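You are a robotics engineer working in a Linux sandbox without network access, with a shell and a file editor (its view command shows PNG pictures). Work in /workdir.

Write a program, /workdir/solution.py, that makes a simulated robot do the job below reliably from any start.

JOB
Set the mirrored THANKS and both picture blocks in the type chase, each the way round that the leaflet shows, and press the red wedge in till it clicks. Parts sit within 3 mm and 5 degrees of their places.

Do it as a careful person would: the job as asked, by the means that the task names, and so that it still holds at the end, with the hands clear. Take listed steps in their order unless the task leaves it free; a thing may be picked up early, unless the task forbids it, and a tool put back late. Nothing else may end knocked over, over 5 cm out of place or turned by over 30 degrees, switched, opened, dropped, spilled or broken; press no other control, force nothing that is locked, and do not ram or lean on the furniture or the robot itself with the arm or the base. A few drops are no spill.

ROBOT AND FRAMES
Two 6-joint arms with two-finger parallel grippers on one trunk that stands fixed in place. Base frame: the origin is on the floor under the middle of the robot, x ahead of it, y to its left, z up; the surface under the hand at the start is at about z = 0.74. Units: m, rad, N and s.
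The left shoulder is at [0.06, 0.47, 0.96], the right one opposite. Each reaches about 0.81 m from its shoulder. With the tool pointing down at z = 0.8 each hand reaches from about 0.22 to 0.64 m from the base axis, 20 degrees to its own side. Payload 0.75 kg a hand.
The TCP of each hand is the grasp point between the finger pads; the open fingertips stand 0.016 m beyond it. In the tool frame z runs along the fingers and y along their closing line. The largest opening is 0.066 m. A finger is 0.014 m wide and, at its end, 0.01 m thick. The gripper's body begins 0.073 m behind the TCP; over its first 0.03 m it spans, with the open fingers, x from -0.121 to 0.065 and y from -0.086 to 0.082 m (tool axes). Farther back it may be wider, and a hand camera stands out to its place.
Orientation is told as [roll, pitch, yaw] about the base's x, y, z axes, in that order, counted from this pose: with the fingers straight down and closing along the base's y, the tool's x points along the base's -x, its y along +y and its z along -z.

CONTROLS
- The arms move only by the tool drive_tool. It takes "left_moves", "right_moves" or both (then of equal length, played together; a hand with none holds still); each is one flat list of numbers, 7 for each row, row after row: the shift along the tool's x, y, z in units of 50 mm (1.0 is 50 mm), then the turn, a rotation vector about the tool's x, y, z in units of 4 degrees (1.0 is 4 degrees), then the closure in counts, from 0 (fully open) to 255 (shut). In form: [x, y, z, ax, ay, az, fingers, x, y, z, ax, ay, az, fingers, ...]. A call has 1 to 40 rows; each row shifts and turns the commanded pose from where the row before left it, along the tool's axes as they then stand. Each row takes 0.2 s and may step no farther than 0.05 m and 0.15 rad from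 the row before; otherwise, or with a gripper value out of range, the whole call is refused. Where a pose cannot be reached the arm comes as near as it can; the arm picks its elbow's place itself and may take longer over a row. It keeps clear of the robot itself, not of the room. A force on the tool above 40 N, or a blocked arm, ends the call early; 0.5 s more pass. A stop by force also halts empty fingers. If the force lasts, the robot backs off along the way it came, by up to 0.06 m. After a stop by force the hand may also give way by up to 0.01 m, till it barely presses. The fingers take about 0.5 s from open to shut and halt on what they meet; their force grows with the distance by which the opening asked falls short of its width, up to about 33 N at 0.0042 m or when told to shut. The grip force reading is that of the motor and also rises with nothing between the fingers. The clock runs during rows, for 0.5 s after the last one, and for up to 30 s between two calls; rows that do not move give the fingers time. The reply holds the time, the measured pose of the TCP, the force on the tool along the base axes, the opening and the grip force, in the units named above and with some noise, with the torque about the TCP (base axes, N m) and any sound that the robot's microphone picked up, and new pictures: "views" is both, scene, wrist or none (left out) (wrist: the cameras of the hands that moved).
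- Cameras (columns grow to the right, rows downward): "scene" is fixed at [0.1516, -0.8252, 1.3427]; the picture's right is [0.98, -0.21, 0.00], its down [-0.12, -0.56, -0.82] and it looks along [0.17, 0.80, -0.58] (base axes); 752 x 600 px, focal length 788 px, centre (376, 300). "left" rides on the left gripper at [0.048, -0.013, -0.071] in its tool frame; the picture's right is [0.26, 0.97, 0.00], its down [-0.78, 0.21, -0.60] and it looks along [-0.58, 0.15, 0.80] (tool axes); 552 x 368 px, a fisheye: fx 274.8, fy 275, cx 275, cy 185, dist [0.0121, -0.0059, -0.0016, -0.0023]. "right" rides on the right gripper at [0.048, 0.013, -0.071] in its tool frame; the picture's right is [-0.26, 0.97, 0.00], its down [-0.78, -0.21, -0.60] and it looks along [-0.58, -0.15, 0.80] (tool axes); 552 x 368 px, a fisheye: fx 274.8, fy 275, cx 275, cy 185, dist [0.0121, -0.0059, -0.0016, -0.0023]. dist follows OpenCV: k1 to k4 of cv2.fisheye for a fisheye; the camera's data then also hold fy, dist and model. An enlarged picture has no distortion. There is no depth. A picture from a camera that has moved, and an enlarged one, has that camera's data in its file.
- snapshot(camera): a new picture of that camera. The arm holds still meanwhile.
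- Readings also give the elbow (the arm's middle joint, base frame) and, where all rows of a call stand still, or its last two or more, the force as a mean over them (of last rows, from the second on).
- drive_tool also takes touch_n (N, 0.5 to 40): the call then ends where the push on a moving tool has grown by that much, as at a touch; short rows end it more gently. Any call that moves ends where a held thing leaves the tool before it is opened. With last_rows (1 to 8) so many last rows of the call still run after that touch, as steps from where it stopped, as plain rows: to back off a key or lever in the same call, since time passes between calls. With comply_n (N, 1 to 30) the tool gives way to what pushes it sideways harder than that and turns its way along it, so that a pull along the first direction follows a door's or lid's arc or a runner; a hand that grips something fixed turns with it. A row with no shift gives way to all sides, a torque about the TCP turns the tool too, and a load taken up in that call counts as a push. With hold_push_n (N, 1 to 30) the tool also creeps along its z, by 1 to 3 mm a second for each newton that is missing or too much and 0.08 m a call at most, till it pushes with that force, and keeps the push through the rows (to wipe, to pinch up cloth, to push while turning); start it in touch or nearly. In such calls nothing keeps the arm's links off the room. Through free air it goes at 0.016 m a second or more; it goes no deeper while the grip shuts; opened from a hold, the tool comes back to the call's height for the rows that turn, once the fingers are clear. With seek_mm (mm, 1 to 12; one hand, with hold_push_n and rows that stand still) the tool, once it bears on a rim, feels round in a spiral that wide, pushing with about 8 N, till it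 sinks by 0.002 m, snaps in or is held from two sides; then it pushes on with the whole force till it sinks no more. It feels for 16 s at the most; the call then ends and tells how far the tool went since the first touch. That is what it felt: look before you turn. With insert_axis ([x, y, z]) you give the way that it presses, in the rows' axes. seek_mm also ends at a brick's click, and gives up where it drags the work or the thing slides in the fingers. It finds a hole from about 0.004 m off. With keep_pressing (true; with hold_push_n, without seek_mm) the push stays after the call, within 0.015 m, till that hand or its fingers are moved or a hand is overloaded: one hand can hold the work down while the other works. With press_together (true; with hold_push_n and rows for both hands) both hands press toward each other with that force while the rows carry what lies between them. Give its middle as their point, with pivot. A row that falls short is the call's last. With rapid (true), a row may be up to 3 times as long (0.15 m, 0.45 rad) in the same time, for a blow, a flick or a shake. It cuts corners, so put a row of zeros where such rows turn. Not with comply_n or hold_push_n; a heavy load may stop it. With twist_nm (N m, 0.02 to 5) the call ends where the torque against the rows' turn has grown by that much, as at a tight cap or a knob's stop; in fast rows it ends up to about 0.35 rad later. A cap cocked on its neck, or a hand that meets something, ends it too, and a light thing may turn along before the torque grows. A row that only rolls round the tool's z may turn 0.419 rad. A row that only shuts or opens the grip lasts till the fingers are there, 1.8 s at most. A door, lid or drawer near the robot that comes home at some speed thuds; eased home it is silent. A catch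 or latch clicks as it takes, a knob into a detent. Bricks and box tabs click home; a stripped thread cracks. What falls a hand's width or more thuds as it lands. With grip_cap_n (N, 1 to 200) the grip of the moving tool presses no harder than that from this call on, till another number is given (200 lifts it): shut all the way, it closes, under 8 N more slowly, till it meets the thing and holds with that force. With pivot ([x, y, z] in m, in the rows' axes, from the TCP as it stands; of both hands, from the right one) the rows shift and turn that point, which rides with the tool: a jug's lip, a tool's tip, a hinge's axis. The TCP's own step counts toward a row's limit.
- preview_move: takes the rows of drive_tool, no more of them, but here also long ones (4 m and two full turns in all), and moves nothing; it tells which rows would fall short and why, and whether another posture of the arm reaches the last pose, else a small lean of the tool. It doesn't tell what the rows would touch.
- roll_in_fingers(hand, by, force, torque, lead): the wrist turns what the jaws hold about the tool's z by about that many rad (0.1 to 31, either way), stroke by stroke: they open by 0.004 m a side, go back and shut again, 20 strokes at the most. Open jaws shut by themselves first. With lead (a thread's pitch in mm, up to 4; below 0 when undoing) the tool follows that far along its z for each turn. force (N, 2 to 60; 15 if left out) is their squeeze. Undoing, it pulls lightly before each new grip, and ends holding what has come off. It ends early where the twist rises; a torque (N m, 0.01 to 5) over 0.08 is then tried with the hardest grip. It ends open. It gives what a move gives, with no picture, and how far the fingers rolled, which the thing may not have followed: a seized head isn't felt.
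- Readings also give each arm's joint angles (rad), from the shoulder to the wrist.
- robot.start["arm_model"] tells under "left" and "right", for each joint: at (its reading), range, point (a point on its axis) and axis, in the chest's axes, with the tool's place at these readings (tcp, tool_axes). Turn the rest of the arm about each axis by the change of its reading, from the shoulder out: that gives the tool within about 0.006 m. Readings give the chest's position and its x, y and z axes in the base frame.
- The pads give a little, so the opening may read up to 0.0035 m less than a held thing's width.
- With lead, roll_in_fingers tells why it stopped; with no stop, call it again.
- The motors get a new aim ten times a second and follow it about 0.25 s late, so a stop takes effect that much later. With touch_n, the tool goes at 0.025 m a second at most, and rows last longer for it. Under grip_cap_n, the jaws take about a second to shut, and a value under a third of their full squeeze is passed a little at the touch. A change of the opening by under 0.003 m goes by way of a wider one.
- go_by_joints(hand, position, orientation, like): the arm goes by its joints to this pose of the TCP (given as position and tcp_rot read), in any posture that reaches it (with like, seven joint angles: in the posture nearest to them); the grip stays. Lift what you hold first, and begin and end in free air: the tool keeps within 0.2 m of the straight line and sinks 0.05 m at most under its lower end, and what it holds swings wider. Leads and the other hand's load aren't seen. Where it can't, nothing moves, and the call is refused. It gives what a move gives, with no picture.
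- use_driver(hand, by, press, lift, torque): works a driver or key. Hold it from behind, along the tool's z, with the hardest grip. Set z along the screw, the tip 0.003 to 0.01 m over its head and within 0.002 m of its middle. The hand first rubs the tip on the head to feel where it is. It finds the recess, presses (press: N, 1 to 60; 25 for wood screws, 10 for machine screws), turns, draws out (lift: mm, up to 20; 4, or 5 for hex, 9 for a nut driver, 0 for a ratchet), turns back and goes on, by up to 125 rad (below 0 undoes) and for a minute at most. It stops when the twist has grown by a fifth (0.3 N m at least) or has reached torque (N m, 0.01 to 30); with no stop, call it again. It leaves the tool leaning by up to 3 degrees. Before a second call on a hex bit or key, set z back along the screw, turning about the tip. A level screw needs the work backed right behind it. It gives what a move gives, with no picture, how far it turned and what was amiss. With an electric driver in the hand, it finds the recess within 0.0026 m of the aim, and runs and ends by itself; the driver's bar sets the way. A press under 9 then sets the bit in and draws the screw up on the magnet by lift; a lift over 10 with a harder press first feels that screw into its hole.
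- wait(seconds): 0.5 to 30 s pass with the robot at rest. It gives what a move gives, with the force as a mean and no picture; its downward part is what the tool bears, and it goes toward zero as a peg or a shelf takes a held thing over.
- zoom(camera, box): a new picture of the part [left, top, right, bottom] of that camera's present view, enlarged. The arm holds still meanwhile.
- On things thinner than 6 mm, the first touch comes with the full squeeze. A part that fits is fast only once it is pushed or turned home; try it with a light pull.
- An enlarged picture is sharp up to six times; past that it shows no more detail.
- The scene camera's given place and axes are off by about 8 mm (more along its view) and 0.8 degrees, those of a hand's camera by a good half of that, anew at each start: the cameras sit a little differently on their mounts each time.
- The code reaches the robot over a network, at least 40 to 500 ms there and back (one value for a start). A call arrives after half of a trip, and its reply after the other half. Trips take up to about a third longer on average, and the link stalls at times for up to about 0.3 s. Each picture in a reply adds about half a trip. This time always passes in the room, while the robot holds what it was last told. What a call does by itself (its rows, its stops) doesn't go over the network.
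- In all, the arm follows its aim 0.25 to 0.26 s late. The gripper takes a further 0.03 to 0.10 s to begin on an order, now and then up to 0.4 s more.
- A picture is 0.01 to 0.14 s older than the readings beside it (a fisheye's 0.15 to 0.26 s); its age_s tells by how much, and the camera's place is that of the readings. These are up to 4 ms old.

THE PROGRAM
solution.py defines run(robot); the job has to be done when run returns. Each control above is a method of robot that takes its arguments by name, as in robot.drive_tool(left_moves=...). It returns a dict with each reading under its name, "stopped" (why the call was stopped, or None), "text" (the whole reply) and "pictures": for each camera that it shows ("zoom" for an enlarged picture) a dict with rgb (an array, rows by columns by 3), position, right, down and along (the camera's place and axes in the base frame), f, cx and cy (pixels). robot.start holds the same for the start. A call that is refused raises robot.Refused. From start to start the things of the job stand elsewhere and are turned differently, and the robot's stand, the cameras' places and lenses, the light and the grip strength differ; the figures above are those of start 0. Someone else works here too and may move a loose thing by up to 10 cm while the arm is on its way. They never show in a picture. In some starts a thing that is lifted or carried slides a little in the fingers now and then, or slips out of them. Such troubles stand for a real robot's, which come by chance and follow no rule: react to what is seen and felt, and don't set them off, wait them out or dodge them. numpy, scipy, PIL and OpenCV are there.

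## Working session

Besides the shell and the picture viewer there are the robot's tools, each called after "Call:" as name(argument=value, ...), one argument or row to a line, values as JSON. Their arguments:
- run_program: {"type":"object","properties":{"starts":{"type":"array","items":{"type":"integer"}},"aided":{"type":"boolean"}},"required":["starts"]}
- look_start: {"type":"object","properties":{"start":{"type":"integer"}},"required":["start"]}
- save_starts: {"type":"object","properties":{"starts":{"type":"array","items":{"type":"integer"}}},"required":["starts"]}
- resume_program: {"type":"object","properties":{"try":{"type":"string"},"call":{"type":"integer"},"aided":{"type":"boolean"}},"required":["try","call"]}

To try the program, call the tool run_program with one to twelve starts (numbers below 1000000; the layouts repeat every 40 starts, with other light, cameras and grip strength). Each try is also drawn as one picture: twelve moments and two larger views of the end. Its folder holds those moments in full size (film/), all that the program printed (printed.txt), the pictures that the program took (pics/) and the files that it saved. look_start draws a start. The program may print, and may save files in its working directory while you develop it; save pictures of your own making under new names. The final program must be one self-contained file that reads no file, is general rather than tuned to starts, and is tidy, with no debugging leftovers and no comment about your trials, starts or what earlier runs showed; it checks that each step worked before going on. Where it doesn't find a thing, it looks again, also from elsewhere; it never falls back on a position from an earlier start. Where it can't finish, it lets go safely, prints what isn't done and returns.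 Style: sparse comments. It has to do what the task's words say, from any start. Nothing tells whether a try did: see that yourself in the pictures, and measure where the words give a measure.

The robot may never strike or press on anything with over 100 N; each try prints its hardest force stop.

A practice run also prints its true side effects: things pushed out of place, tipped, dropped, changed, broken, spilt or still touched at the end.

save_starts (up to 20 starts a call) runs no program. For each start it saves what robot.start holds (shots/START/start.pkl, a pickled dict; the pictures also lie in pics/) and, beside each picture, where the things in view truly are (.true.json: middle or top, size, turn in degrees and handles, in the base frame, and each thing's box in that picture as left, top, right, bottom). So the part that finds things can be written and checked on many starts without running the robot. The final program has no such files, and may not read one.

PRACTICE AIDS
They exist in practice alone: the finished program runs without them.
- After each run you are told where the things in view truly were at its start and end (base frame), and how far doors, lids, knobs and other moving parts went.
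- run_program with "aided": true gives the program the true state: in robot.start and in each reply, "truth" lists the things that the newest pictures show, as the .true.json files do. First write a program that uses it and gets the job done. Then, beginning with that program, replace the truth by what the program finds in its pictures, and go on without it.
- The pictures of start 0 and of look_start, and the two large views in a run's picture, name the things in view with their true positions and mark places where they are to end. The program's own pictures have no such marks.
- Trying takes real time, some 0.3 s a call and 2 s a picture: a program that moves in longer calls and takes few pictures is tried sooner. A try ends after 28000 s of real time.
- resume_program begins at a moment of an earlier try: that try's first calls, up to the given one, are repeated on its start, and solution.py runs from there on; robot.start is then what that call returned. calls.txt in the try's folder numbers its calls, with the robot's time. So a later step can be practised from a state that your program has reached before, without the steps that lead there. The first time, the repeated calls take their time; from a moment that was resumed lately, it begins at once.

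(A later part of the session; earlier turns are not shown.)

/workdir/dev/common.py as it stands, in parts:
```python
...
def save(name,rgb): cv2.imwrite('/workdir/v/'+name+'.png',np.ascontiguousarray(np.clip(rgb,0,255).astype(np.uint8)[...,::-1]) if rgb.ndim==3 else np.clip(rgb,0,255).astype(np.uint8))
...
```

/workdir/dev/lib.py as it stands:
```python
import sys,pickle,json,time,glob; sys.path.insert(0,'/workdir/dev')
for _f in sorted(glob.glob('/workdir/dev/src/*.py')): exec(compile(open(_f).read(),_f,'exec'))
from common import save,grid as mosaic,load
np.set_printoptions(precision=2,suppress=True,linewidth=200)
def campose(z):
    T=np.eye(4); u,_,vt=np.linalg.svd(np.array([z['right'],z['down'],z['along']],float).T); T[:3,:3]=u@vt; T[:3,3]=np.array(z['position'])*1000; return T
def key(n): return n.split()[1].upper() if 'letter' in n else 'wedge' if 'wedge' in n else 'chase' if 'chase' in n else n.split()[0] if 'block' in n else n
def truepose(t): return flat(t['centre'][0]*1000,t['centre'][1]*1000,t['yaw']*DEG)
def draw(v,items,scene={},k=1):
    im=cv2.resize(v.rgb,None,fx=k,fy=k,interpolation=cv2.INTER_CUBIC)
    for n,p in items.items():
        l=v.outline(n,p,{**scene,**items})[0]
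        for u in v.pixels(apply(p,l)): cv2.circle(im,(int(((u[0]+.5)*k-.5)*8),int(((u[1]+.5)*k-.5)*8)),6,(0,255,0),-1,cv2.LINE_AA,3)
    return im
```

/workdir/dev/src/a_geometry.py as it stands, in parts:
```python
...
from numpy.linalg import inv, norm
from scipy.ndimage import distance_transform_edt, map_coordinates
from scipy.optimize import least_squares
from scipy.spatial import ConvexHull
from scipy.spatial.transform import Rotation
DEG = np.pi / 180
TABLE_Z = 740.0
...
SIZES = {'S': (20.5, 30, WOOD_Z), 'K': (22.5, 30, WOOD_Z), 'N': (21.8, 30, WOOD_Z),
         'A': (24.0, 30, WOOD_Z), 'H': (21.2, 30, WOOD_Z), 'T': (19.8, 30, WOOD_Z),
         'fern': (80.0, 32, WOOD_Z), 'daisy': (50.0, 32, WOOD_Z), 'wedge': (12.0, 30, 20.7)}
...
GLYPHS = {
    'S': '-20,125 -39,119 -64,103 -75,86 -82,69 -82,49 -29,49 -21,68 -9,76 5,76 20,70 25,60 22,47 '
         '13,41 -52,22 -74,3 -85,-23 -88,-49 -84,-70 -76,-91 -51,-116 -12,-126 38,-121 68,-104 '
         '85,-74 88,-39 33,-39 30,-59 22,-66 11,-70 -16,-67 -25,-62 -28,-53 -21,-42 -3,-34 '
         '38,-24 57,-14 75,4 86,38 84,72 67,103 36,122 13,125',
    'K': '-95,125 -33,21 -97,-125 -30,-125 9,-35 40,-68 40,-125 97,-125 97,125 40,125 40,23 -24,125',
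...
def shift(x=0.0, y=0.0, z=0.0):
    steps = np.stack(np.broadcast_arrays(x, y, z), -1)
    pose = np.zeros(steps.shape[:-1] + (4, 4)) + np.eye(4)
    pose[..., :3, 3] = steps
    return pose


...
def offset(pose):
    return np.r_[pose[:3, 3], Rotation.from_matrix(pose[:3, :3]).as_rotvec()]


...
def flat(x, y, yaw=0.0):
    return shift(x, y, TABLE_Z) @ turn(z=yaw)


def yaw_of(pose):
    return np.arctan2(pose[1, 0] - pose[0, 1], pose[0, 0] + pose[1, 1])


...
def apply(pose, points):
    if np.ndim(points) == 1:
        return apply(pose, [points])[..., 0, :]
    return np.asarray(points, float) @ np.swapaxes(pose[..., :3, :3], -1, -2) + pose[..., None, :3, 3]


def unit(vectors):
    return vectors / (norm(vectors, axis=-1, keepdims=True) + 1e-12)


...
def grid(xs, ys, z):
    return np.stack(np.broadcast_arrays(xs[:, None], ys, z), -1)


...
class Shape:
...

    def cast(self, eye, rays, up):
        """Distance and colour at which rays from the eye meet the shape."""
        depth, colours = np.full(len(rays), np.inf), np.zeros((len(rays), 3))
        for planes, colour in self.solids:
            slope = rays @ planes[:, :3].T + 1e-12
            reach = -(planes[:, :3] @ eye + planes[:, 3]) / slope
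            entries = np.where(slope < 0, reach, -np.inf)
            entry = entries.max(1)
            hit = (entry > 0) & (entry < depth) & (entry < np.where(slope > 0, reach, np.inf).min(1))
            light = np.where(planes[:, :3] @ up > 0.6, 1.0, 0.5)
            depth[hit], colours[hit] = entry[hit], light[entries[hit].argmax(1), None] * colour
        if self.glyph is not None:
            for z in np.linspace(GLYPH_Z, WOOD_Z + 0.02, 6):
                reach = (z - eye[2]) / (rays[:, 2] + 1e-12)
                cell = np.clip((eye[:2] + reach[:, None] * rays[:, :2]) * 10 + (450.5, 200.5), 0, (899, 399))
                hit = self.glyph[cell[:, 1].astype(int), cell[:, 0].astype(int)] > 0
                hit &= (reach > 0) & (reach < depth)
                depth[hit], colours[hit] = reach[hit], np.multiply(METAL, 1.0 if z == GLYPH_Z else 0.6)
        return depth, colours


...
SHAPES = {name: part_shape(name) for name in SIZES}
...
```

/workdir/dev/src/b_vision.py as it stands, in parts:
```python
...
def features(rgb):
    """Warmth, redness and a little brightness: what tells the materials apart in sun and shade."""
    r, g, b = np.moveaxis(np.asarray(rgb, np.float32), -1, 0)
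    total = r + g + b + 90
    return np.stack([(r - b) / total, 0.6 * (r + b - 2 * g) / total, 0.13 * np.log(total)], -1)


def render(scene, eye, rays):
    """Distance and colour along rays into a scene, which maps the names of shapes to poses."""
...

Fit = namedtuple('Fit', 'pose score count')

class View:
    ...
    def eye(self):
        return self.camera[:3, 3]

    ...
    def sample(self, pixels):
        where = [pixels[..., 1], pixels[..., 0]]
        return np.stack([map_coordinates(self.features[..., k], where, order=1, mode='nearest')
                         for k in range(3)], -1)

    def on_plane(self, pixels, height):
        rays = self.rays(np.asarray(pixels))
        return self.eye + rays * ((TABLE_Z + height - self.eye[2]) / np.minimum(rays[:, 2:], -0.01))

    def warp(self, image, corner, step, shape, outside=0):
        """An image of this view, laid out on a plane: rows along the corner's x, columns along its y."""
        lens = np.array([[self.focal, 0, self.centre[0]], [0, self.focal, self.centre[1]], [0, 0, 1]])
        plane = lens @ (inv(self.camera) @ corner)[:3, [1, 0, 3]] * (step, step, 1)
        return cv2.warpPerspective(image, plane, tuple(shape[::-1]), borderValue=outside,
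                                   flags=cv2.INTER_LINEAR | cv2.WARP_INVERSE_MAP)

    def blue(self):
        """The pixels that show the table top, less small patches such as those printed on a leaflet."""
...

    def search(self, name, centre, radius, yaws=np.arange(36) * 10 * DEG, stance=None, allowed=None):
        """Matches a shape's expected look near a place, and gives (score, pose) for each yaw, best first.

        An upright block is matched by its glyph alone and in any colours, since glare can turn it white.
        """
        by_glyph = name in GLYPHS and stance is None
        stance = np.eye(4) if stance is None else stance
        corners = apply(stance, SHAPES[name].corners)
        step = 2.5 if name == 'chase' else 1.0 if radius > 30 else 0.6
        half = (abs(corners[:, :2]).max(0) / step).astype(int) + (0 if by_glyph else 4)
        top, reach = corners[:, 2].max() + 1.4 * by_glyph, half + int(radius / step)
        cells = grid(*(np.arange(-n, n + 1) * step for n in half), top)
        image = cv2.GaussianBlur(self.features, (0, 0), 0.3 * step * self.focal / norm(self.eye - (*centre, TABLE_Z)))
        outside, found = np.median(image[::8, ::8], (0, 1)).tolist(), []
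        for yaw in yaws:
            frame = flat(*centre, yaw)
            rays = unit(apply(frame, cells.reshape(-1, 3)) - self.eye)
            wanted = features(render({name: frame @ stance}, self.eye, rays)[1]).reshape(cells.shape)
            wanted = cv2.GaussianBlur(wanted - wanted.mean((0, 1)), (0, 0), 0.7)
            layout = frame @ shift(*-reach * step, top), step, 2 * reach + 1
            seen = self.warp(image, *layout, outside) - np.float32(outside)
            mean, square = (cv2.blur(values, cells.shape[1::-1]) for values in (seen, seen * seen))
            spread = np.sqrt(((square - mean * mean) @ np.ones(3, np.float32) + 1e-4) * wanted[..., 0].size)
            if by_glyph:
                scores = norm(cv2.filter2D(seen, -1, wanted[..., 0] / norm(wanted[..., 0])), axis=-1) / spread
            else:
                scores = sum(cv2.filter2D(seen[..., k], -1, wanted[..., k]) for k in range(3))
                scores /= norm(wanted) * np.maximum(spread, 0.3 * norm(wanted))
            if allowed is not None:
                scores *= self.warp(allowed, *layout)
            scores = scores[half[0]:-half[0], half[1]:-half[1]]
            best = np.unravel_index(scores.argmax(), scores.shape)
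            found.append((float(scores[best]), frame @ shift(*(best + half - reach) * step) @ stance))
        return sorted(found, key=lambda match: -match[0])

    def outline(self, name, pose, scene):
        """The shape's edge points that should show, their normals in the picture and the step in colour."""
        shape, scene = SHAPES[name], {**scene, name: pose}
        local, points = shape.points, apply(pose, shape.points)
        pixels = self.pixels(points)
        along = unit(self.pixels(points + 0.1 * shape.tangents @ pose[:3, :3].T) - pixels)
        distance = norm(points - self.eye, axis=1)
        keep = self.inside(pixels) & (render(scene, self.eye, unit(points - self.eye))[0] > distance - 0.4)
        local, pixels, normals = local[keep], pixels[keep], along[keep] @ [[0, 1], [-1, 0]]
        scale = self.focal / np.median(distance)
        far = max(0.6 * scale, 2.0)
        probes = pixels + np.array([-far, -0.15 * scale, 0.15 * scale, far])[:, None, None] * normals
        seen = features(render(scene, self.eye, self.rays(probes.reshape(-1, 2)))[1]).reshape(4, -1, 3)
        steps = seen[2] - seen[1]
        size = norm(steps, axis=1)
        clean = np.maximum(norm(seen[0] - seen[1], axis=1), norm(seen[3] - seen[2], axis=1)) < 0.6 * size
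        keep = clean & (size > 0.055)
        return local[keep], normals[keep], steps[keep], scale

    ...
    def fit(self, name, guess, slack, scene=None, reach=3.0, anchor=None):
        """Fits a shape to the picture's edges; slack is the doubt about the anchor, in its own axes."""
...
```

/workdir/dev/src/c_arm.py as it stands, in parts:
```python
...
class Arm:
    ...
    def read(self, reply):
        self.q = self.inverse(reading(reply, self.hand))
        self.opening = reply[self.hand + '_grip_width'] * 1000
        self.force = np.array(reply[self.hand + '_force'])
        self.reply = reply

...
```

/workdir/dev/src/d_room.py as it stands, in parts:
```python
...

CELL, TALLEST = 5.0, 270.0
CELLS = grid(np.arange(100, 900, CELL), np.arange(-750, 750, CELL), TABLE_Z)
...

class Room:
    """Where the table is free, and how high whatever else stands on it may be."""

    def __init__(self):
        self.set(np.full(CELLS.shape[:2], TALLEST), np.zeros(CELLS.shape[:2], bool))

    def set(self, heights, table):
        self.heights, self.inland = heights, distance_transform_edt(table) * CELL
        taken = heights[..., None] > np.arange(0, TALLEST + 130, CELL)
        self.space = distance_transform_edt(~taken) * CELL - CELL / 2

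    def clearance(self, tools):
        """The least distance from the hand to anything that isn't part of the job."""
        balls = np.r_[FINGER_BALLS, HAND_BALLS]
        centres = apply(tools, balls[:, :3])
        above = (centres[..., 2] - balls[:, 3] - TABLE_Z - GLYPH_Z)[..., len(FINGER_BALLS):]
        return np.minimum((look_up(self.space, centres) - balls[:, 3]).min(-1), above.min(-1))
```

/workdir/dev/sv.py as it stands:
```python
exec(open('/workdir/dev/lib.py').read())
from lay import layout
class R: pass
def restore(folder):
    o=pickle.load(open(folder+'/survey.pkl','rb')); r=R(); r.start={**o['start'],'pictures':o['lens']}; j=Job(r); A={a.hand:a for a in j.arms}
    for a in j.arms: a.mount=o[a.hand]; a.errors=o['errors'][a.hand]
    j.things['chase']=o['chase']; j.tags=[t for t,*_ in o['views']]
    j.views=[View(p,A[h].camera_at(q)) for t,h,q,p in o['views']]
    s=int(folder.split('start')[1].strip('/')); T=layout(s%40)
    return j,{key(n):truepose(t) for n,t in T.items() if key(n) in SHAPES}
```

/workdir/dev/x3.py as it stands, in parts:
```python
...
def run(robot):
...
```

```bash
cd /workdir; cat /tmp/bash_jobs.1000/d9d325ad2db2/stdout; kill -- -$(cat /tmp/bash_jobs.1000/d9d325ad2db2/pid); cat > dev/t15.py <<'E'
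exec(open('/workdir/dev/sv.py').read())
import cProfile,pstats
j,T=restore('runs/016_start34'); v=j.views[1]
cProfile.run("v.search('S',(340,-75),200)",'/tmp/p'); pstats.Stats('/tmp/p').sort_stats('tottime').print_stats(8)
E
python dev/t15.py | tail -16
```

```text
         12886 function calls (12850 primitive calls) in 4.073 seconds

   Ordered by: internal time
   List reduced from 136 to 8 due to restriction <8>

   ncalls  tottime  percall  cumtime  percall filename:lineno(function)
       36    3.499    0.097    3.499    0.097 {filter2D}
       36    0.138    0.004    0.138    0.004 {warpPerspective}
        1    0.133    0.133    4.073    4.073 /workdir/dev/src/b_vision.py:75(search)
      184    0.130    0.001    0.130    0.001 {method 'reduce' of 'numpy.ufunc' objects}
       72    0.083    0.001    0.083    0.001 {blur}
       36    0.020    0.001    0.031    0.001 /workdir/dev/src/a_geometry.py:155(cast)
       72    0.006    0.000    0.006    0.000 {method 'argmax' of 'numpy.ndarray' objects}
```

```bash
cd /workdir; python - <<'E'
p='dev/src/b_vision.py'; s=open(p).read()
a=s.index('            layout = frame @'); b=s.index('        return sorted(found')
s=s[:a]+'''            seen = self.warp(image, frame @ shift(*-reach * step, top), step, 2 * reach + 1)
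            mean, square = (cv2.blur(values, cells.shape[1::-1])[half[0]:-half[0], half[1]:-half[1]]
                            for values in (seen, seen * seen))
            spread = np.sqrt(((square - mean * mean) @ np.ones(3, np.float32) + 1e-4) * wanted[..., 0].size)
            if by_glyph:
                scores = norm([cv2.matchTemplate(channel, wanted[..., 0], cv2.TM_CCORR)
                               for channel in cv2.split(seen)], axis=0) / norm(wanted[..., 0]) / spread
            else:
                scores = cv2.matchTemplate(seen, wanted, cv2.TM_CCORR) / norm(wanted)
                scores /= np.maximum(spread, 0.3 * norm(wanted))
            if allowed is not None:
                scores *= self.warp(allowed, frame @ shift(*(half - reach) * step, top), step, scores.shape)
            best = np.unravel_index(scores.argmax(), scores.shape)
            found.append((float(scores[best]), frame @ shift(*(best + half - reach) * step) @ stance))
'''+s[b:]
s=s.replace('''        outside, found = np.median(image[::8, ::8], (0, 1)).tolist(), []
''','''        image, found = image - np.median(image[::8, ::8], (0, 1)), []
''')
s=s.replace("def warp(self, image, corner, step, shape, outside=0):","def warp(self, image, corner, step, shape):").replace('''tuple(shape[::-1]), borderValue=outside,
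                                   flags=''','''tuple(shape[::-1]), flags=''')
open(p,'w').write(s)
E
python dev/t15.py | tail -16
```

```text
         12993 function calls (12957 primitive calls) in 0.808 seconds

   Ordered by: internal time
   List reduced from 136 to 8 due to restriction <8>

   ncalls  tottime  percall  cumtime  percall filename:lineno(function)
      108    0.245    0.002    0.245    0.002 {matchTemplate}
       36    0.175    0.005    0.175    0.005 {warpPerspective}
        1    0.112    0.112    0.808    0.808 /workdir/dev/src/b_vision.py:74(search)
       72    0.104    0.001    0.104    0.001 {blur}
       36    0.034    0.001    0.034    0.001 {split}
       36    0.028    0.001    0.042    0.001 /workdir/dev/src/a_geometry.py:155(cast)
      184    0.017    0.000    0.017    0.000 {method 'reduce' of 'numpy.ufunc' objects}
```

```bash
cd /workdir; python - <<'E'
p='dev/src/b_vision.py'; s=open(p).read()
a=s.index('    def search('); b=s.index('    def outline(')
s=s[:a]+'''    def spots(self):
        """Middle and radius of each small thing that stands out from the table or from a larger thing's edge."""
        scale = self.focal / (self.eye[2] - TABLE_Z)
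        other = 1 - self.blue()
        small = opened(other - opened(other, 32 * scale), 4 * scale)
        count, labels = cv2.connectedComponents(small)
        for label in range(1, count):
            points = self.on_plane(np.argwhere(labels == label)[:, ::-1], 15)[:, :2]
            centre, radius = cv2.minEnclosingCircle(points.astype(np.float32))
            if len(points) > 180 * scale ** 2 and radius < 80:
                yield np.array(centre), radius

    def search(self, name, centre, radius, yaws=ALL_YAWS, stance=None):
        """Matches a shape's expected look near a place, and gives (score, pose) for each yaw, best first.

        An upright block is matched by its glyph alone and in any colours, since glare can turn it white.
        """
        by_glyph = name in GLYPHS and stance is None
        stance = np.eye(4) if stance is None else stance
        corners = apply(stance, SHAPES[name].corners)
        step = 2.5 if name == 'chase' else 0.75
        half = (abs(corners[:, :2]).max(0) / step).astype(int) + (0 if by_glyph else 4)
        top, reach = corners[:, 2].max() + 1.4 * by_glyph, int(radius / step)
        cells = grid(*(np.arange(-n, n + 1) * step for n in half), top)
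        image = cv2.GaussianBlur(self.features, (0, 0), 0.3 * step * self.focal / norm(self.eye - (*centre, TABLE_Z)))
        image, found = image - np.median(image[::8, ::8], (0, 1)), []
        for frame in flat(*centre, yaws):
            if by_glyph:
                wanted = SHAPES[name].raised(cells).astype(np.float32)
            else:
                rays = unit(apply(frame, cells.reshape(-1, 3)) - self.eye)
                wanted = features(render({name: frame @ stance}, self.eye, rays)[1]).reshape(cells.shape)
            wanted = cv2.GaussianBlur(wanted - wanted.mean((0, 1)), (0, 0), 0.8)
            seen = self.warp(image, frame @ shift(*-(half + reach) * step, top), step, 2 * (half + reach) + 1)
            mean, square = (cv2.blur(values, cells.shape[1::-1])[half[0]:-half[0], half[1]:-half[1]]
                            for values in (seen, seen * seen))
            spread = np.sqrt(((square - mean * mean) @ np.ones(3, np.float32) + 1e-4) * cells[..., 0].size)
            if by_glyph:
                scores = norm([cv2.matchTemplate(one, wanted, cv2.TM_CCORR) for one in cv2.split(seen)], axis=0) / spread
            else:
                scores = cv2.matchTemplate(seen, wanted, cv2.TM_CCORR) / np.maximum(spread, 0.3 * norm(wanted))
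            best = np.unravel_index(scores.argmax(), scores.shape)
            found.append((scores[best] / norm(wanted), frame @ shift(*np.subtract(best, reach) * step) @ stance))
        return sorted(found, key=lambda match: -match[0])

'''+s[b:]
s=s.replace('''Fit = namedtuple''','''def opened(mask, radius):
    """The part of a mask that discs of this radius can fill."""
    core = cv2.distanceTransform(mask, cv2.DIST_L2, 5) > radius
    return (cv2.distanceTransform((~core).astype(np.uint8), cv2.DIST_L2, 5) <= radius) * mask


ALL_YAWS = np.arange(48) * 7.5 * DEG
Fit = namedtuple''')
open(p,'w').write(s)
p='dev/src/a_geometry.py'; s=open(p).read()
s=s.replace('''                cell = np.clip((eye[:2] + reach[:, None] * rays[:, :2]) * 10 + (450.5, 200.5), 0, (899, 399))
                hit = self.glyph[cell[:, 1].astype(int), cell[:, 0].astype(int)] > 0
                hit &= (reach > 0) & (reach < depth)
''','''                hit = self.raised(eye + reach[:, None] * rays) & (reach > 0) & (reach < depth)
''').replace('''    def cast(self''','''    def raised(self, points):
        cells = np.clip(points[..., :2] * 10 + (450.5, 200.5), 0, (899, 399)).astype(int)
        return self.glyph[cells[..., 1], cells[..., 0]] > 0

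    def cast(self''')
open(p,'w').write(s)
E
cat > dev/t13.py <<'E'
exec(open('/workdir/dev/sv.py').read())
for run in sys.argv[1:]:
  j,T=restore(run); print(run,offset(inv(T['chase'])@j.things['chase'])); t0=time.time()
  save('a',mosaic([cv2.resize(np.where(v.blue()[...,None],v.rgb//3+np.uint8([0,100,0]),v.rgb),None,fx=.5,fy=.5,interpolation=cv2.INTER_AREA) for v in j.views],7))
  res={n:[] for n in [*SIZES,'-']}
  for k,v in enumerate(j.views):
    if j.tags[k]!='survey': continue
    for c,r in v.spots():
        F=sorted([(*v.search(n,c,max(8,r-10))[0],n) for n in SIZES],key=lambda f:-f[0])
        tn=min(SIZES,key=lambda n:norm(T[n][:2,3]-c)); tn=tn if norm(T[tn][:2,3]-c)<30 else '-'
        s,p,n=F[0]; f=v.fit(n,p,(3,3,3,.005,.005,.1),reach=2)
        res[tn].append((s,'%s %.2f/%.2f (%s %.2f)'%(n,s,f.score,F[1][2],F[1][0])+(' %d'%(offset(inv(T[tn])@p)[5]/DEG) if tn==n else '')))
  for n in res: print(n,len(res[n]),' | '.join(r[1] for r in sorted(res[n],reverse=True)[:6]))
  print(time.time()-t0)
E
timeout 500 python dev/t13.py runs/016_start34 runs/016_start12
```

```text
(no output)
```

```bash
cd /workdir; cat > dev/t15.py <<'E'
exec(open('/workdir/dev/sv.py').read())
import cProfile,pstats
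j,T=restore('runs/016_start34'); v=j.views[1]
S=list(v.spots()); print(S)
c,r=S[0]
cProfile.run("[v.search(n,c,max(8,r-10)) for n in SIZES]",'/tmp/p'); pstats.Stats('/tmp/p').sort_stats('tottime').print_stats(8)
E
timeout 100 python -u dev/t15.py | tail -22; ps aux | grep python | head
```

```text
[(array([340.2 ,  -4.17]), 20.217885971069336), (array([ 401.19, -114.91]), 18.851076126098633), (array([ 468.46, -116.36]), 31.125680923461914), (array([ 377.23, -282.37]), 11.102509498596191)]
Mon Dec 21 12:19:41 2026    /tmp/p

         61569 function calls (61521 primitive calls) in 3.978 seconds

   Ordered by: internal time
   List reduced from 132 to 8 due to restriction <8>

   ncalls  tottime  percall  cumtime  percall filename:lineno(function)
     1200    3.443    0.003    3.443    0.003 {matchTemplate}
        9    0.106    0.012    3.977    0.442 /workdir/dev/src/b_vision.py:93(search)
      432    0.073    0.000    0.073    0.000 {warpPerspective}
      864    0.046    0.000    0.046    0.000 {blur}
      384    0.030    0.000    0.047    0.000 /workdir/dev/src/a_geometry.py:155(raised)
      384    0.030    0.000    0.030    0.000 {split}
      441    0.027    0.000    0.027    0.000 {GaussianBlur}
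      996    0.022    0.000    0.022    0.000 {method 'reduce' of 'numpy.ufunc' objects}


agent     3259  0.0  0.0   4320  2680 ?        S    12:19   0:00 grep python
```

```bash
cd /workdir; python - <<'E'
p='dev/src/b_vision.py'; s=open(p).read()
a=s.index('        image, found = image'); b=s.index('    def outline(')
s=s[:a]+'''        image, frames = image - np.median(image[::8, ::8], (0, 1)), flat(*centre, yaws)
        seen = np.array([self.warp(image, corner, step, 2 * (half + reach) + 1)
                         for corner in frames @ shift(*-(half + reach) * step, top)])
        if by_glyph:
            wanted = SHAPES[name].raised(cells)[None, ..., None].astype(np.float32)
        else:
            wanted = np.array([render({name: frame @ stance}, self.eye, unit(points - self.eye))[1]
                               for frame, points in zip(frames, apply(frames, cells.reshape(-1, 3)))])
            wanted = features(wanted).reshape(-1, *cells.shape)
        wanted = gaussian_filter(wanted - wanted.mean((1, 2), keepdims=True), (0, 0.8, 0.8, 0))
        own = np.sqrt((wanted ** 2).sum((1, 2, 3)))[:, None, None]
        mean, square = (np.array([cv2.blur(one, cells.shape[1::-1])[half[0]:-half[0], half[1]:-half[1]] for one in values])
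                        for values in (seen, seen * seen))
        spread = np.sqrt(((square - mean * mean).sum(-1) + 1e-4) * cells[..., 0].size)
        match = fftconvolve(seen, wanted[:, ::-1, ::-1], 'valid', axes=(1, 2))
        scores = (norm(match, axis=-1) / spread if by_glyph else match.sum(-1) / np.maximum(spread, 0.3 * own)) / own
        scores = scores.reshape(len(frames), -1)
        poses = frames @ shift(*(np.array(np.divmod(scores.argmax(1), 2 * reach + 1)) - reach) * step) @ stance
        return sorted(zip(scores.max(1), poses), key=lambda found: -found[0])

'''+s[b:]
open(p,'w').write(s)
p='dev/src/a_geometry.py'; s=open(p).read()
s=s.replace("distance_transform_edt, map_coordinates","distance_transform_edt, gaussian_filter, map_coordinates").replace("from scipy.spatial import","from scipy.signal import fftconvolve\nfrom scipy.spatial import")
open(p,'w').write(s)
E
timeout 100 python -u dev/t15.py | tail -16; timeout 400 python -u dev/t13.py runs/016_start34 runs/016_start12
```

```text
         21945 function calls (21881 primitive calls) in 0.496 seconds

   Ordered by: internal time
   List reduced from 201 to 8 due to restriction <8>

   ncalls  tottime  percall  cumtime  percall filename:lineno(function)
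        9    0.111    0.012    0.111    0.012 {built-in method scipy.fft._pocketfft.pypocketfft.c2r}
       18    0.080    0.004    0.080    0.004 {built-in method scipy.fft._pocketfft.pypocketfft.r2c}
      432    0.044    0.000    0.044    0.000 {warpPerspective}
      864    0.043    0.000    0.043    0.000 {blur}
        9    0.042    0.005    0.495    0.055 /workdir/dev/src/b_vision.py:93(search)
      243    0.029    0.000    0.029    0.000 {method 'reduce' of 'numpy.ufunc' objects}
        9    0.015    0.002    0.015    0.002 {GaussianBlur}


runs/016_start34 [ 2.85  7.85  0.    0.    0.   -0.02]
S 4 wedge 0.77/0.28 (daisy 0.69) | daisy 0.72/0.02 (wedge 0.70) | daisy 0.70/0.06 (A 0.66) | daisy 0.69/0.04 (fern 0.63)
K 5 wedge 0.73/0.28 (daisy 0.69) | K 0.72/0.80 (daisy 0.67) -3 | wedge 0.72/0.29 (daisy 0.64) | wedge 0.72/0.44 (daisy 0.67) | wedge 0.71/0.39 (daisy 0.64)
N 3 N 0.77/0.59 (wedge 0.70) -1 | fern 0.75/0.11 (wedge 0.70) | daisy 0.73/0.01 (wedge 0.71)
A 4 daisy 0.66/0.06 (A 0.64) | daisy 0.64/0.06 (fern 0.56) | daisy 0.63/0.04 (wedge 0.61) | daisy 0.62/0.04 (A 0.54)
H 3 fern 0.77/0.08 (daisy 0.70) | wedge 0.75/0.37 (H 0.69) | H 0.74/0.65 (daisy 0.70) -178
T 4 daisy 0.77/0.04 (H 0.70) | daisy 0.76/0.03 (T 0.73) | fern 0.71/0.10 (daisy 0.68) | daisy 0.68/0.04 (fern 0.63)
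fern 4 fern 0.77/0.84 (wedge 0.74) 0 | wedge 0.75/0.32 (fern 0.68) | A 0.67/0.13 (fern 0.65) | daisy 0.58/0.03 (fern 0.57)
daisy 5 daisy 0.88/0.86 (wedge 0.69) 1 | wedge 0.75/0.35 (daisy 0.72) | wedge 0.69/0.17 (daisy 0.62) | A 0.68/0.02 (daisy 0.66) | daisy 0.68/0.79 (wedge 0.68) 1
wedge 5 wedge 0.96/0.68 (daisy 0.73) -3 | wedge 0.95/0.78 (daisy 0.76) -3 | wedge 0.94/0.85 (daisy 0.79) -3 | wedge 0.93/0.67 (daisy 0.69) 176 | A 0.77/0.10 (daisy 0.74)
- 37 A 0.78/0.04 (daisy 0.70) | wedge 0.72/0.25 (A 0.64) | A 0.69/0.01 (daisy 0.63) | fern 0.68/0.03 (A 0.56) | A 0.66/0.04 (fern 0.63) | fern 0.65/0.04 (A 0.55)
47.821545124053955
runs/016_start12 [-5.88 -2.21  0.    0.    0.    0.01]
S 5 wedge 0.82/0.45 (daisy 0.64) | daisy 0.68/0.02 (fern 0.61) | A 0.68/0.02 (daisy 0.67) | daisy 0.63/0.03 (fern 0.56) | daisy 0.50/0.02 (fern 0.46)
K 5 K 0.72/0.63 (fern 0.71) -1 | A 0.69/0.02 (T 0.64) | daisy 0.67/0.02 (wedge 0.65) | daisy 0.64/0.03 (fern 0.55) | daisy 0.54/0.02 (A 0.54)
N 5 N 0.70/0.69 (wedge 0.68) -179 | daisy 0.70/0.02 (wedge 0.68) | daisy 0.68/0.01 (A 0.67) | daisy 0.67/0.02 (S 0.62) | daisy 0.59/0.02 (A 0.54)
A 4 A 0.85/0.57 (fern 0.69) 4 | daisy 0.70/0.04 (A 0.60) | daisy 0.64/0.02 (fern 0.61) | daisy 0.63/0.05 (fern 0.58)
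H 3 wedge 0.75/0.25 (daisy 0.65) | wedge 0.74/0.49 (daisy 0.65) | wedge 0.73/0.50 (daisy 0.64)
T 6 T 0.73/0.79 (daisy 0.72) 2 | daisy 0.69/0.09 (wedge 0.67) | daisy 0.69/0.04 (fern 0.69) | daisy 0.67/0.04 (wedge 0.66) | daisy 0.57/0.04 (A 0.50) | T 0.45/0.01 (fern 0.43) -125
fern 5 fern 0.79/0.35 (A 0.63) 1 | fern 0.73/0.82 (wedge 0.65) 1 | A 0.67/0.34 (T 0.64) | fern 0.65/0.48 (T 0.61) 1 | daisy 0.61/0.04 (A 0.55)
daisy 5 daisy 0.73/0.55 (fern 0.58) 0 | daisy 0.64/0.02 (A 0.61) -66 | A 0.63/0.01 (daisy 0.61) | fern 0.60/0.01 (daisy 0.55) | T 0.59/0.01 (fern 0.46)
wedge 5 wedge 0.94/0.52 (daisy 0.68) -2 | wedge 0.94/0.69 (daisy 0.75) -2 | wedge 0.91/0.56 (daisy 0.71) -2 | daisy 0.70/0.04 (A 0.68) | T 0.60/0.02 (K 0.49)
- 55 fern 0.73/0.03 (A 0.69) | fern 0.72/0.03 (A 0.67) | daisy 0.70/0.05 (A 0.67) | fern 0.69/0.05 (A 0.66) | fern 0.68/0.05 (A 0.61) | A 0.63/0.03 (fern 0.59)
67.78376841545105
```

```bash
cd /workdir; python - <<'E'
p='dev/src/b_vision.py'; s=open(p).read()
a=s.index('    def search('); b=s.index('    def outline(')
s=s[:a]+'''    def search(self, name, centre, radius, yaws=ALL_YAWS, stance=np.eye(4), scene=None):
        """Matches a shape's expected look near a place, and gives (score, pose) for each yaw, best first."""
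        corners = apply(stance, SHAPES[name].corners)
        step = 2.5 if name == 'chase' else 0.8
        half, reach = (abs(corners[:, :2]).max(0) / step).astype(int) + 4, int(radius / step)
        top, frames = corners[:, 2].max() + 1, flat(*centre, yaws)
        cells = grid(*(np.arange(-n, n + 1) * step for n in half), top)
        image = cv2.GaussianBlur(self.features, (0, 0), 0.3 * step * self.focal / norm(self.eye - (*centre, TABLE_Z)))
        image -= np.median(image[::8, ::8], (0, 1))
        seen = np.array([self.warp(image, corner, step, 2 * (half + reach) + 1)
                         for corner in frames @ shift(*-(half + reach) * step, top)])
        wanted = np.array([render({**(scene or {}), name: frame @ stance}, self.eye, unit(points - self.eye))[1]
                           for frame, points in zip(frames, apply(frames, cells.reshape(-1, 3)))])
        wanted = gaussian_filter(features(wanted).reshape(-1, *cells.shape), (0, 0.9, 0.9, 0))
        scores = np.maximum(correlation(seen, wanted).sum(-1), 0)
        if name in GLYPHS and stance[2, 2] > 0.5:
            # The glyph counts in any colours, since glare can turn it white.
            face = np.s_[:, 5:-5, 5:-5]
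            scores = np.sqrt(scores * norm(correlation(seen[face], wanted[face][..., :1]), axis=-1))
        scores = scores.reshape(len(frames), -1)
        poses = frames @ shift(*(np.array(np.divmod(scores.argmax(1), 2 * reach + 1)) - reach) * step) @ stance
        return sorted(zip(scores.max(1), poses), key=lambda found: -found[0])

'''+s[b:]
s=s.replace('''def opened(''','''def correlation(images, patterns):
    """Normalised correlation of each image with its pattern at every place, channel by channel."""
    patterns = patterns - patterns.mean((1, 2), keepdims=True)
    rows, columns = patterns.shape[1:3]
    mean, square = (np.array([cv2.blur(one, (columns, rows), anchor=(0, 0))[:1 - rows, :1 - columns] for one in values])
                    for values in (images, images * images))
    spread = ((square - mean * mean).sum(-1, keepdims=True) + 2e-4) * rows * columns
    own = (patterns ** 2).sum((1, 2, 3), keepdims=True) + 1e-9
    return fftconvolve(images, patterns[:, ::-1, ::-1], 'valid', axes=(1, 2)) / np.sqrt(spread * own)


def opened(''').replace("np.arange(48) * 7.5 * DEG","np.arange(40) * 9 * DEG")
open(p,'w').write(s)
p='dev/src/a_geometry.py'; s=open(p).read()
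a=s.index('    def raised('); b=s.index('    def cast(')
s=s[:a]+s[b:]
s=s.replace('''                hit = self.raised(eye + reach[:, None] * rays) & (reach > 0) & (reach < depth)
''','''                cell = np.clip((eye[:2] + reach[:, None] * rays[:, :2]) * 10 + (450.5, 200.5), 0, (899, 399))
                hit = self.glyph[cell[:, 1].astype(int), cell[:, 0].astype(int)] > 0
                hit &= (reach > 0) & (reach < depth)
''')
open(p,'w').write(s)
E
timeout 100 python -u dev/t15.py | tail -16 | head -9; timeout 450 python -u dev/t13.py runs/016_start34 runs/016_start12
```

```text
         69302 function calls (68926 primitive calls) in 1.772 seconds

   Ordered by: internal time
   List reduced from 208 to 8 due to restriction <8>

   ncalls  tottime  percall  cumtime  percall filename:lineno(function)
      360    0.425    0.001    0.673    0.002 /workdir/dev/src/a_geometry.py:156(cast)
       34    0.272    0.008    0.272    0.008 {built-in method scipy.fft._pocketfft.pypocketfft.r2c}
     1211    0.190    0.000    0.190    0.000 {method 'reduce' of 'numpy.ufunc' objects}
runs/016_start34 [ 2.85  7.85  0.    0.    0.   -0.02]
S 4 wedge 0.76/0.37 (S 0.73) | S 0.76/0.80 (wedge 0.60) 1 | wedge 0.68/0.20 (K 0.55) | S 0.63/0.70 (wedge 0.59) -178
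K 5 K 0.89/0.87 (H 0.75) 0 | K 0.89/0.81 (wedge 0.70) 0 | K 0.78/0.84 (wedge 0.72) 0 | wedge 0.73/0.21 (K 0.58) | K 0.72/0.81 (wedge 0.72) 0
N 3 N 0.85/0.58 (H 0.77) 178 | wedge 0.72/0.31 (H 0.68) | wedge 0.68/0.24 (T 0.54)
A 4 A 0.84/0.86 (wedge 0.70) 0 | wedge 0.73/0.19 (A 0.71) | A 0.72/0.85 (wedge 0.69) 0 | A 0.72/0.74 (wedge 0.68) 0
H 3 H 0.92/0.72 (N 0.81) 0 | H 0.90/0.65 (N 0.82) 180 | H 0.71/0.73 (wedge 0.70) 0
T 4 T 0.92/0.92 (wedge 0.60) 0 | T 0.90/0.70 (wedge 0.57) 0 | T 0.89/0.81 (wedge 0.58) 0 | T 0.77/0.68 (wedge 0.58) 0
fern 4 fern 0.85/0.84 (wedge 0.73) -1 | fern 0.77/0.65 (wedge 0.74) -1 | fern 0.74/0.92 (daisy 0.65) -1 | wedge 0.61/0.17 (fern 0.57)
daisy 5 daisy 0.92/0.86 (wedge 0.69) 1 | daisy 0.81/0.87 (wedge 0.74) 1 | daisy 0.73/0.79 (wedge 0.69) 1 | wedge 0.70/0.16 (daisy 0.69) | wedge 0.54/0.13 (A 0.48)
wedge 5 wedge 0.96/0.68 (K 0.54) -1 | wedge 0.95/0.78 (K 0.55) -1 | wedge 0.95/0.71 (S 0.42) 178 | wedge 0.95/0.84 (T 0.60) -1 | wedge 0.63/0.25 (T 0.50) -20
- 37 wedge 0.72/0.23 (T 0.49) | wedge 0.66/0.11 (K 0.46) | wedge 0.66/0.05 (K 0.54) | wedge 0.63/0.10 (K 0.55) | wedge 0.63/0.03 (K 0.44) | wedge 0.61/0.45 (K 0.51)
128.25509524345398
runs/016_start12 [-5.88 -2.21  0.    0.    0.    0.01]
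S 5 wedge 0.83/0.45 (S 0.77) | wedge 0.73/0.16 (S 0.52) | wedge 0.63/0.35 (K 0.48) | wedge 0.57/0.20 (S 0.53) | wedge 0.40/0.09 (T 0.39)
K 5 K 0.69/0.63 (wedge 0.67) 2 | wedge 0.69/0.40 (K 0.68) | wedge 0.65/0.14 (K 0.56) | wedge 0.54/0.07 (K 0.49) | T 0.40/0.35 (wedge 0.38)
N 5 N 0.74/0.81 (H 0.70) -176 | N 0.73/0.69 (wedge 0.70) -176 | wedge 0.72/0.29 (N 0.60) | wedge 0.52/0.20 (T 0.48) | T 0.48/0.15 (wedge 0.48)
A 4 A 0.71/0.66 (wedge 0.65) 4 | A 0.70/0.57 (wedge 0.65) 4 | A 0.65/0.65 (wedge 0.60) 4 | A 0.61/0.50 (wedge 0.53) 4
H 3 H 0.84/0.81 (N 0.76) 179 | H 0.79/0.68 (wedge 0.74) -1 | wedge 0.74/0.49 (H 0.70)
T 6 T 0.90/0.80 (wedge 0.64) 1 | T 0.77/0.85 (wedge 0.61) 1 | wedge 0.70/0.18 (T 0.69) | T 0.67/0.85 (wedge 0.65) 1 | T 0.46/0.23 (K 0.42) -98 | wedge 0.33/0.01 (T 0.29)
fern 5 fern 0.75/0.82 (wedge 0.69) -1 | wedge 0.70/0.04 (T 0.53) | wedge 0.66/0.09 (K 0.53) | wedge 0.51/0.20 (T 0.44) | wedge 0.51/0.05 (K 0.46)
daisy 5 wedge 0.68/0.07 (daisy 0.60) | daisy 0.53/0.56 (T 0.47) 3 | wedge 0.47/0.55 (K 0.41) | K 0.46/0.71 (wedge 0.43) | A 0.40/0.25 (K 0.39)
wedge 5 wedge 0.94/0.70 (K 0.51) -4 | wedge 0.93/0.56 (K 0.49) -4 | wedge 0.93/0.51 (T 0.47) -4 | wedge 0.66/0.50 (T 0.50) 4 | wedge 0.36/0.10 (K 0.34) -139
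- 55 wedge 0.66/0.01 (K 0.51) | wedge 0.62/0.05 (K 0.51) | wedge 0.62/0.29 (K 0.54) | wedge 0.61/0.08 (T 0.47) | wedge 0.50/0.23 (H 0.43) | wedge 0.48/0.06 (K 0.45)
147.68120002746582
```

```bash
cd /workdir; python - <<'E'
p='dev/src/d_room.py'; s=open(p).read()
s=s.replace('''    def clearance(''','''    def carve(self, views, things):
        """Space is free wherever a camera saw the table, or a thing of the job, through it."""
        heights = np.full(CELLS.shape[:2], TALLEST)
        for view in views:
            free = view.blue() | view.silhouettes(things, 6)
            for z in np.arange(0, TALLEST, 10):
                seen = view.warp(free, shift(*CELLS[0, 0]) @ shift(z=z), CELL, heights.shape) > 0
                heights[seen] = np.minimum(heights[seen], z)
        table = heights == 0
        hull = cv2.convexHull(np.argwhere(table)[:, ::-1].astype(np.int32))
        heights[cv2.fillConvexPoly(np.zeros(table.shape, np.uint8), hull, 1).cumsum(0) <= 3] = 0
        for foot, outward, span in leaflet_feet(table):
            behind = (CELLS[..., :2] - foot) @ outward
            within = abs((CELLS[..., :2] - foot) @ (-outward[1], outward[0])) < span / 2
            heights[within] = np.minimum(heights, np.maximum(behind, 0) / np.tan(LEAFLET_LEAN))[within]
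        self.set(heights, table)

    def clearance(''')
s=s.replace('''class Room:''','''def leaflet_feet(table):
    """Middle, normal and length of the long straight edges at which the leaning leaflets end the free table."""
    ends = CELLS[len(table) - 1 - table[::-1].argmax(0), np.arange(table.shape[1]), :2][table.any(0)]
    while len(ends):
        runs = []
        for angle in np.arange(-30, 30) * DEG:
            outward = np.array([np.cos(angle), np.sin(angle)])
            for level in np.unique((ends @ outward / 3).round()) * 3:
                near = np.flatnonzero(abs(ends @ outward - level) < 6)
                run = max(np.split(near, np.flatnonzero(np.diff(ends[near, 1]) > 45) + 1), key=len)
                runs.append((len(run) - np.std(ends[run] @ outward), run, outward))
        _, run, outward = max(runs, key=lambda entry: entry[0])
        if len(run) * CELL < 230:
            return
        yield (ends[run[0]] + ends[run[-1]]) / 2, outward, norm(ends[run[0]] - ends[run[-1]])
        ends = np.delete(ends, run, axis=0)


class Room:''').replace("CELL, TALLEST = 5.0, 270.0","CELL, TALLEST, LEAFLET_LEAN = 5.0, 270.0, 22 * DEG")
open(p,'w').write(s)
p='dev/src/b_vision.py'; s=open(p).read()
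s=s.replace('''    def spots(self):''','''    def silhouettes(self, things, margin):
        mask = np.zeros(self.rgb.shape[:2], np.uint8)
        for name, pose in things.items():
            corners = SHAPES[name].corners
            pixels = self.pixels(apply(pose, corners + margin * np.sign(corners - corners.mean(0))))
            if abs(pixels).max() < 5000:
                cv2.fillConvexPoly(mask, cv2.convexHull(pixels.astype(np.int32)), 1)
        return mask

    def spots(self, known):''').replace("other = 1 - self.blue()","other = 1 - (self.blue() | self.silhouettes(known, 3))")
s=s.replace('''    def outline(''','''    def identify(self, names, centre, radius, scene=None):
        """The likeliest things near a place, each as (quality, name, pose), best first."""
        around = self.sample(self.pixels(grid(*(c + np.linspace(-radius, radius, 15) for c in centre), TABLE_Z + 20)))
        names = [name for name in names if name != 'wedge' or around[..., 1].max() > 0.06]
        matches = [(score, name, pose) for name in names for score, pose in self.search(name, centre, radius)[:6]]
        found = []
        for score, name, pose in sorted(matches, key=lambda match: -match[0]):
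            if len(found) < 5 and score > 0.4 and not any(
                    name == other and abs(yaw_of(inv(pose) @ tried)) < 0.4 for _, other, tried in found):
                size = 3 if name == 'chase' else 1
                fit = self.fit(name, pose, (4 * size, 4 * size, 3 * size ** 2, *[0.008 * size ** 2] * 2, 0.1), scene, 2 * size)
                found.append((score * fit.score, name, fit.pose))
        return sorted(found, key=lambda entry: -entry[0])

    def outline(''')
open(p,'w').write(s)
E
cat > dev/t16.py <<'E'
exec(open('/workdir/dev/sv.py').read())
ims=[]
for run in sys.argv[1:]:
    j,T=restore(run); t0=time.time(); c=j.things['chase']; D=c@inv(T['chase']); T={n:D@p for n,p in T.items()}
    j.room.carve(j.views,T); print(time.time()-t0,[(a.round(),b,round(c)) for a,b,c in leaflet_feet(j.room.inland>0)])
    im=cv2.applyColorMap((j.room.heights/270*255).astype(np.uint8),cv2.COLORMAP_TURBO)[...,::-1].copy(); im[j.room.inland>0]=(200,200,200)
    for n,p in T.items(): cv2.polylines(im,[cv2.convexHull(((apply(p,SHAPES[n].corners)[:,:2]-CELLS[0,0,:2])/CELL)[:,::-1].astype(np.int32))],True,(0,0,0))
    ims.append(cv2.resize(im[::-1,::-1],None,fx=3,fy=3,interpolation=cv2.INTER_NEAREST))
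save('a',mosaic(ims,2))
E
timeout 300 python -u dev/t16.py runs/016_start*
```

```text
3.63045597076416 [(array([655., -72.]), array([1., 0.]), 415), (array([655., 412.]), array([1., 0.]), 315)]
2.5928897857666016 [(array([ 588., -182.]), array([1.  , 0.05]), 385), (array([608., 402.]), array([1., 0.]), 305)]
2.648858070373535 [(array([608., -48.]), array([ 1.  , -0.03]), 415), (array([602., 495.]), array([1.  , 0.02]), 290)]
```

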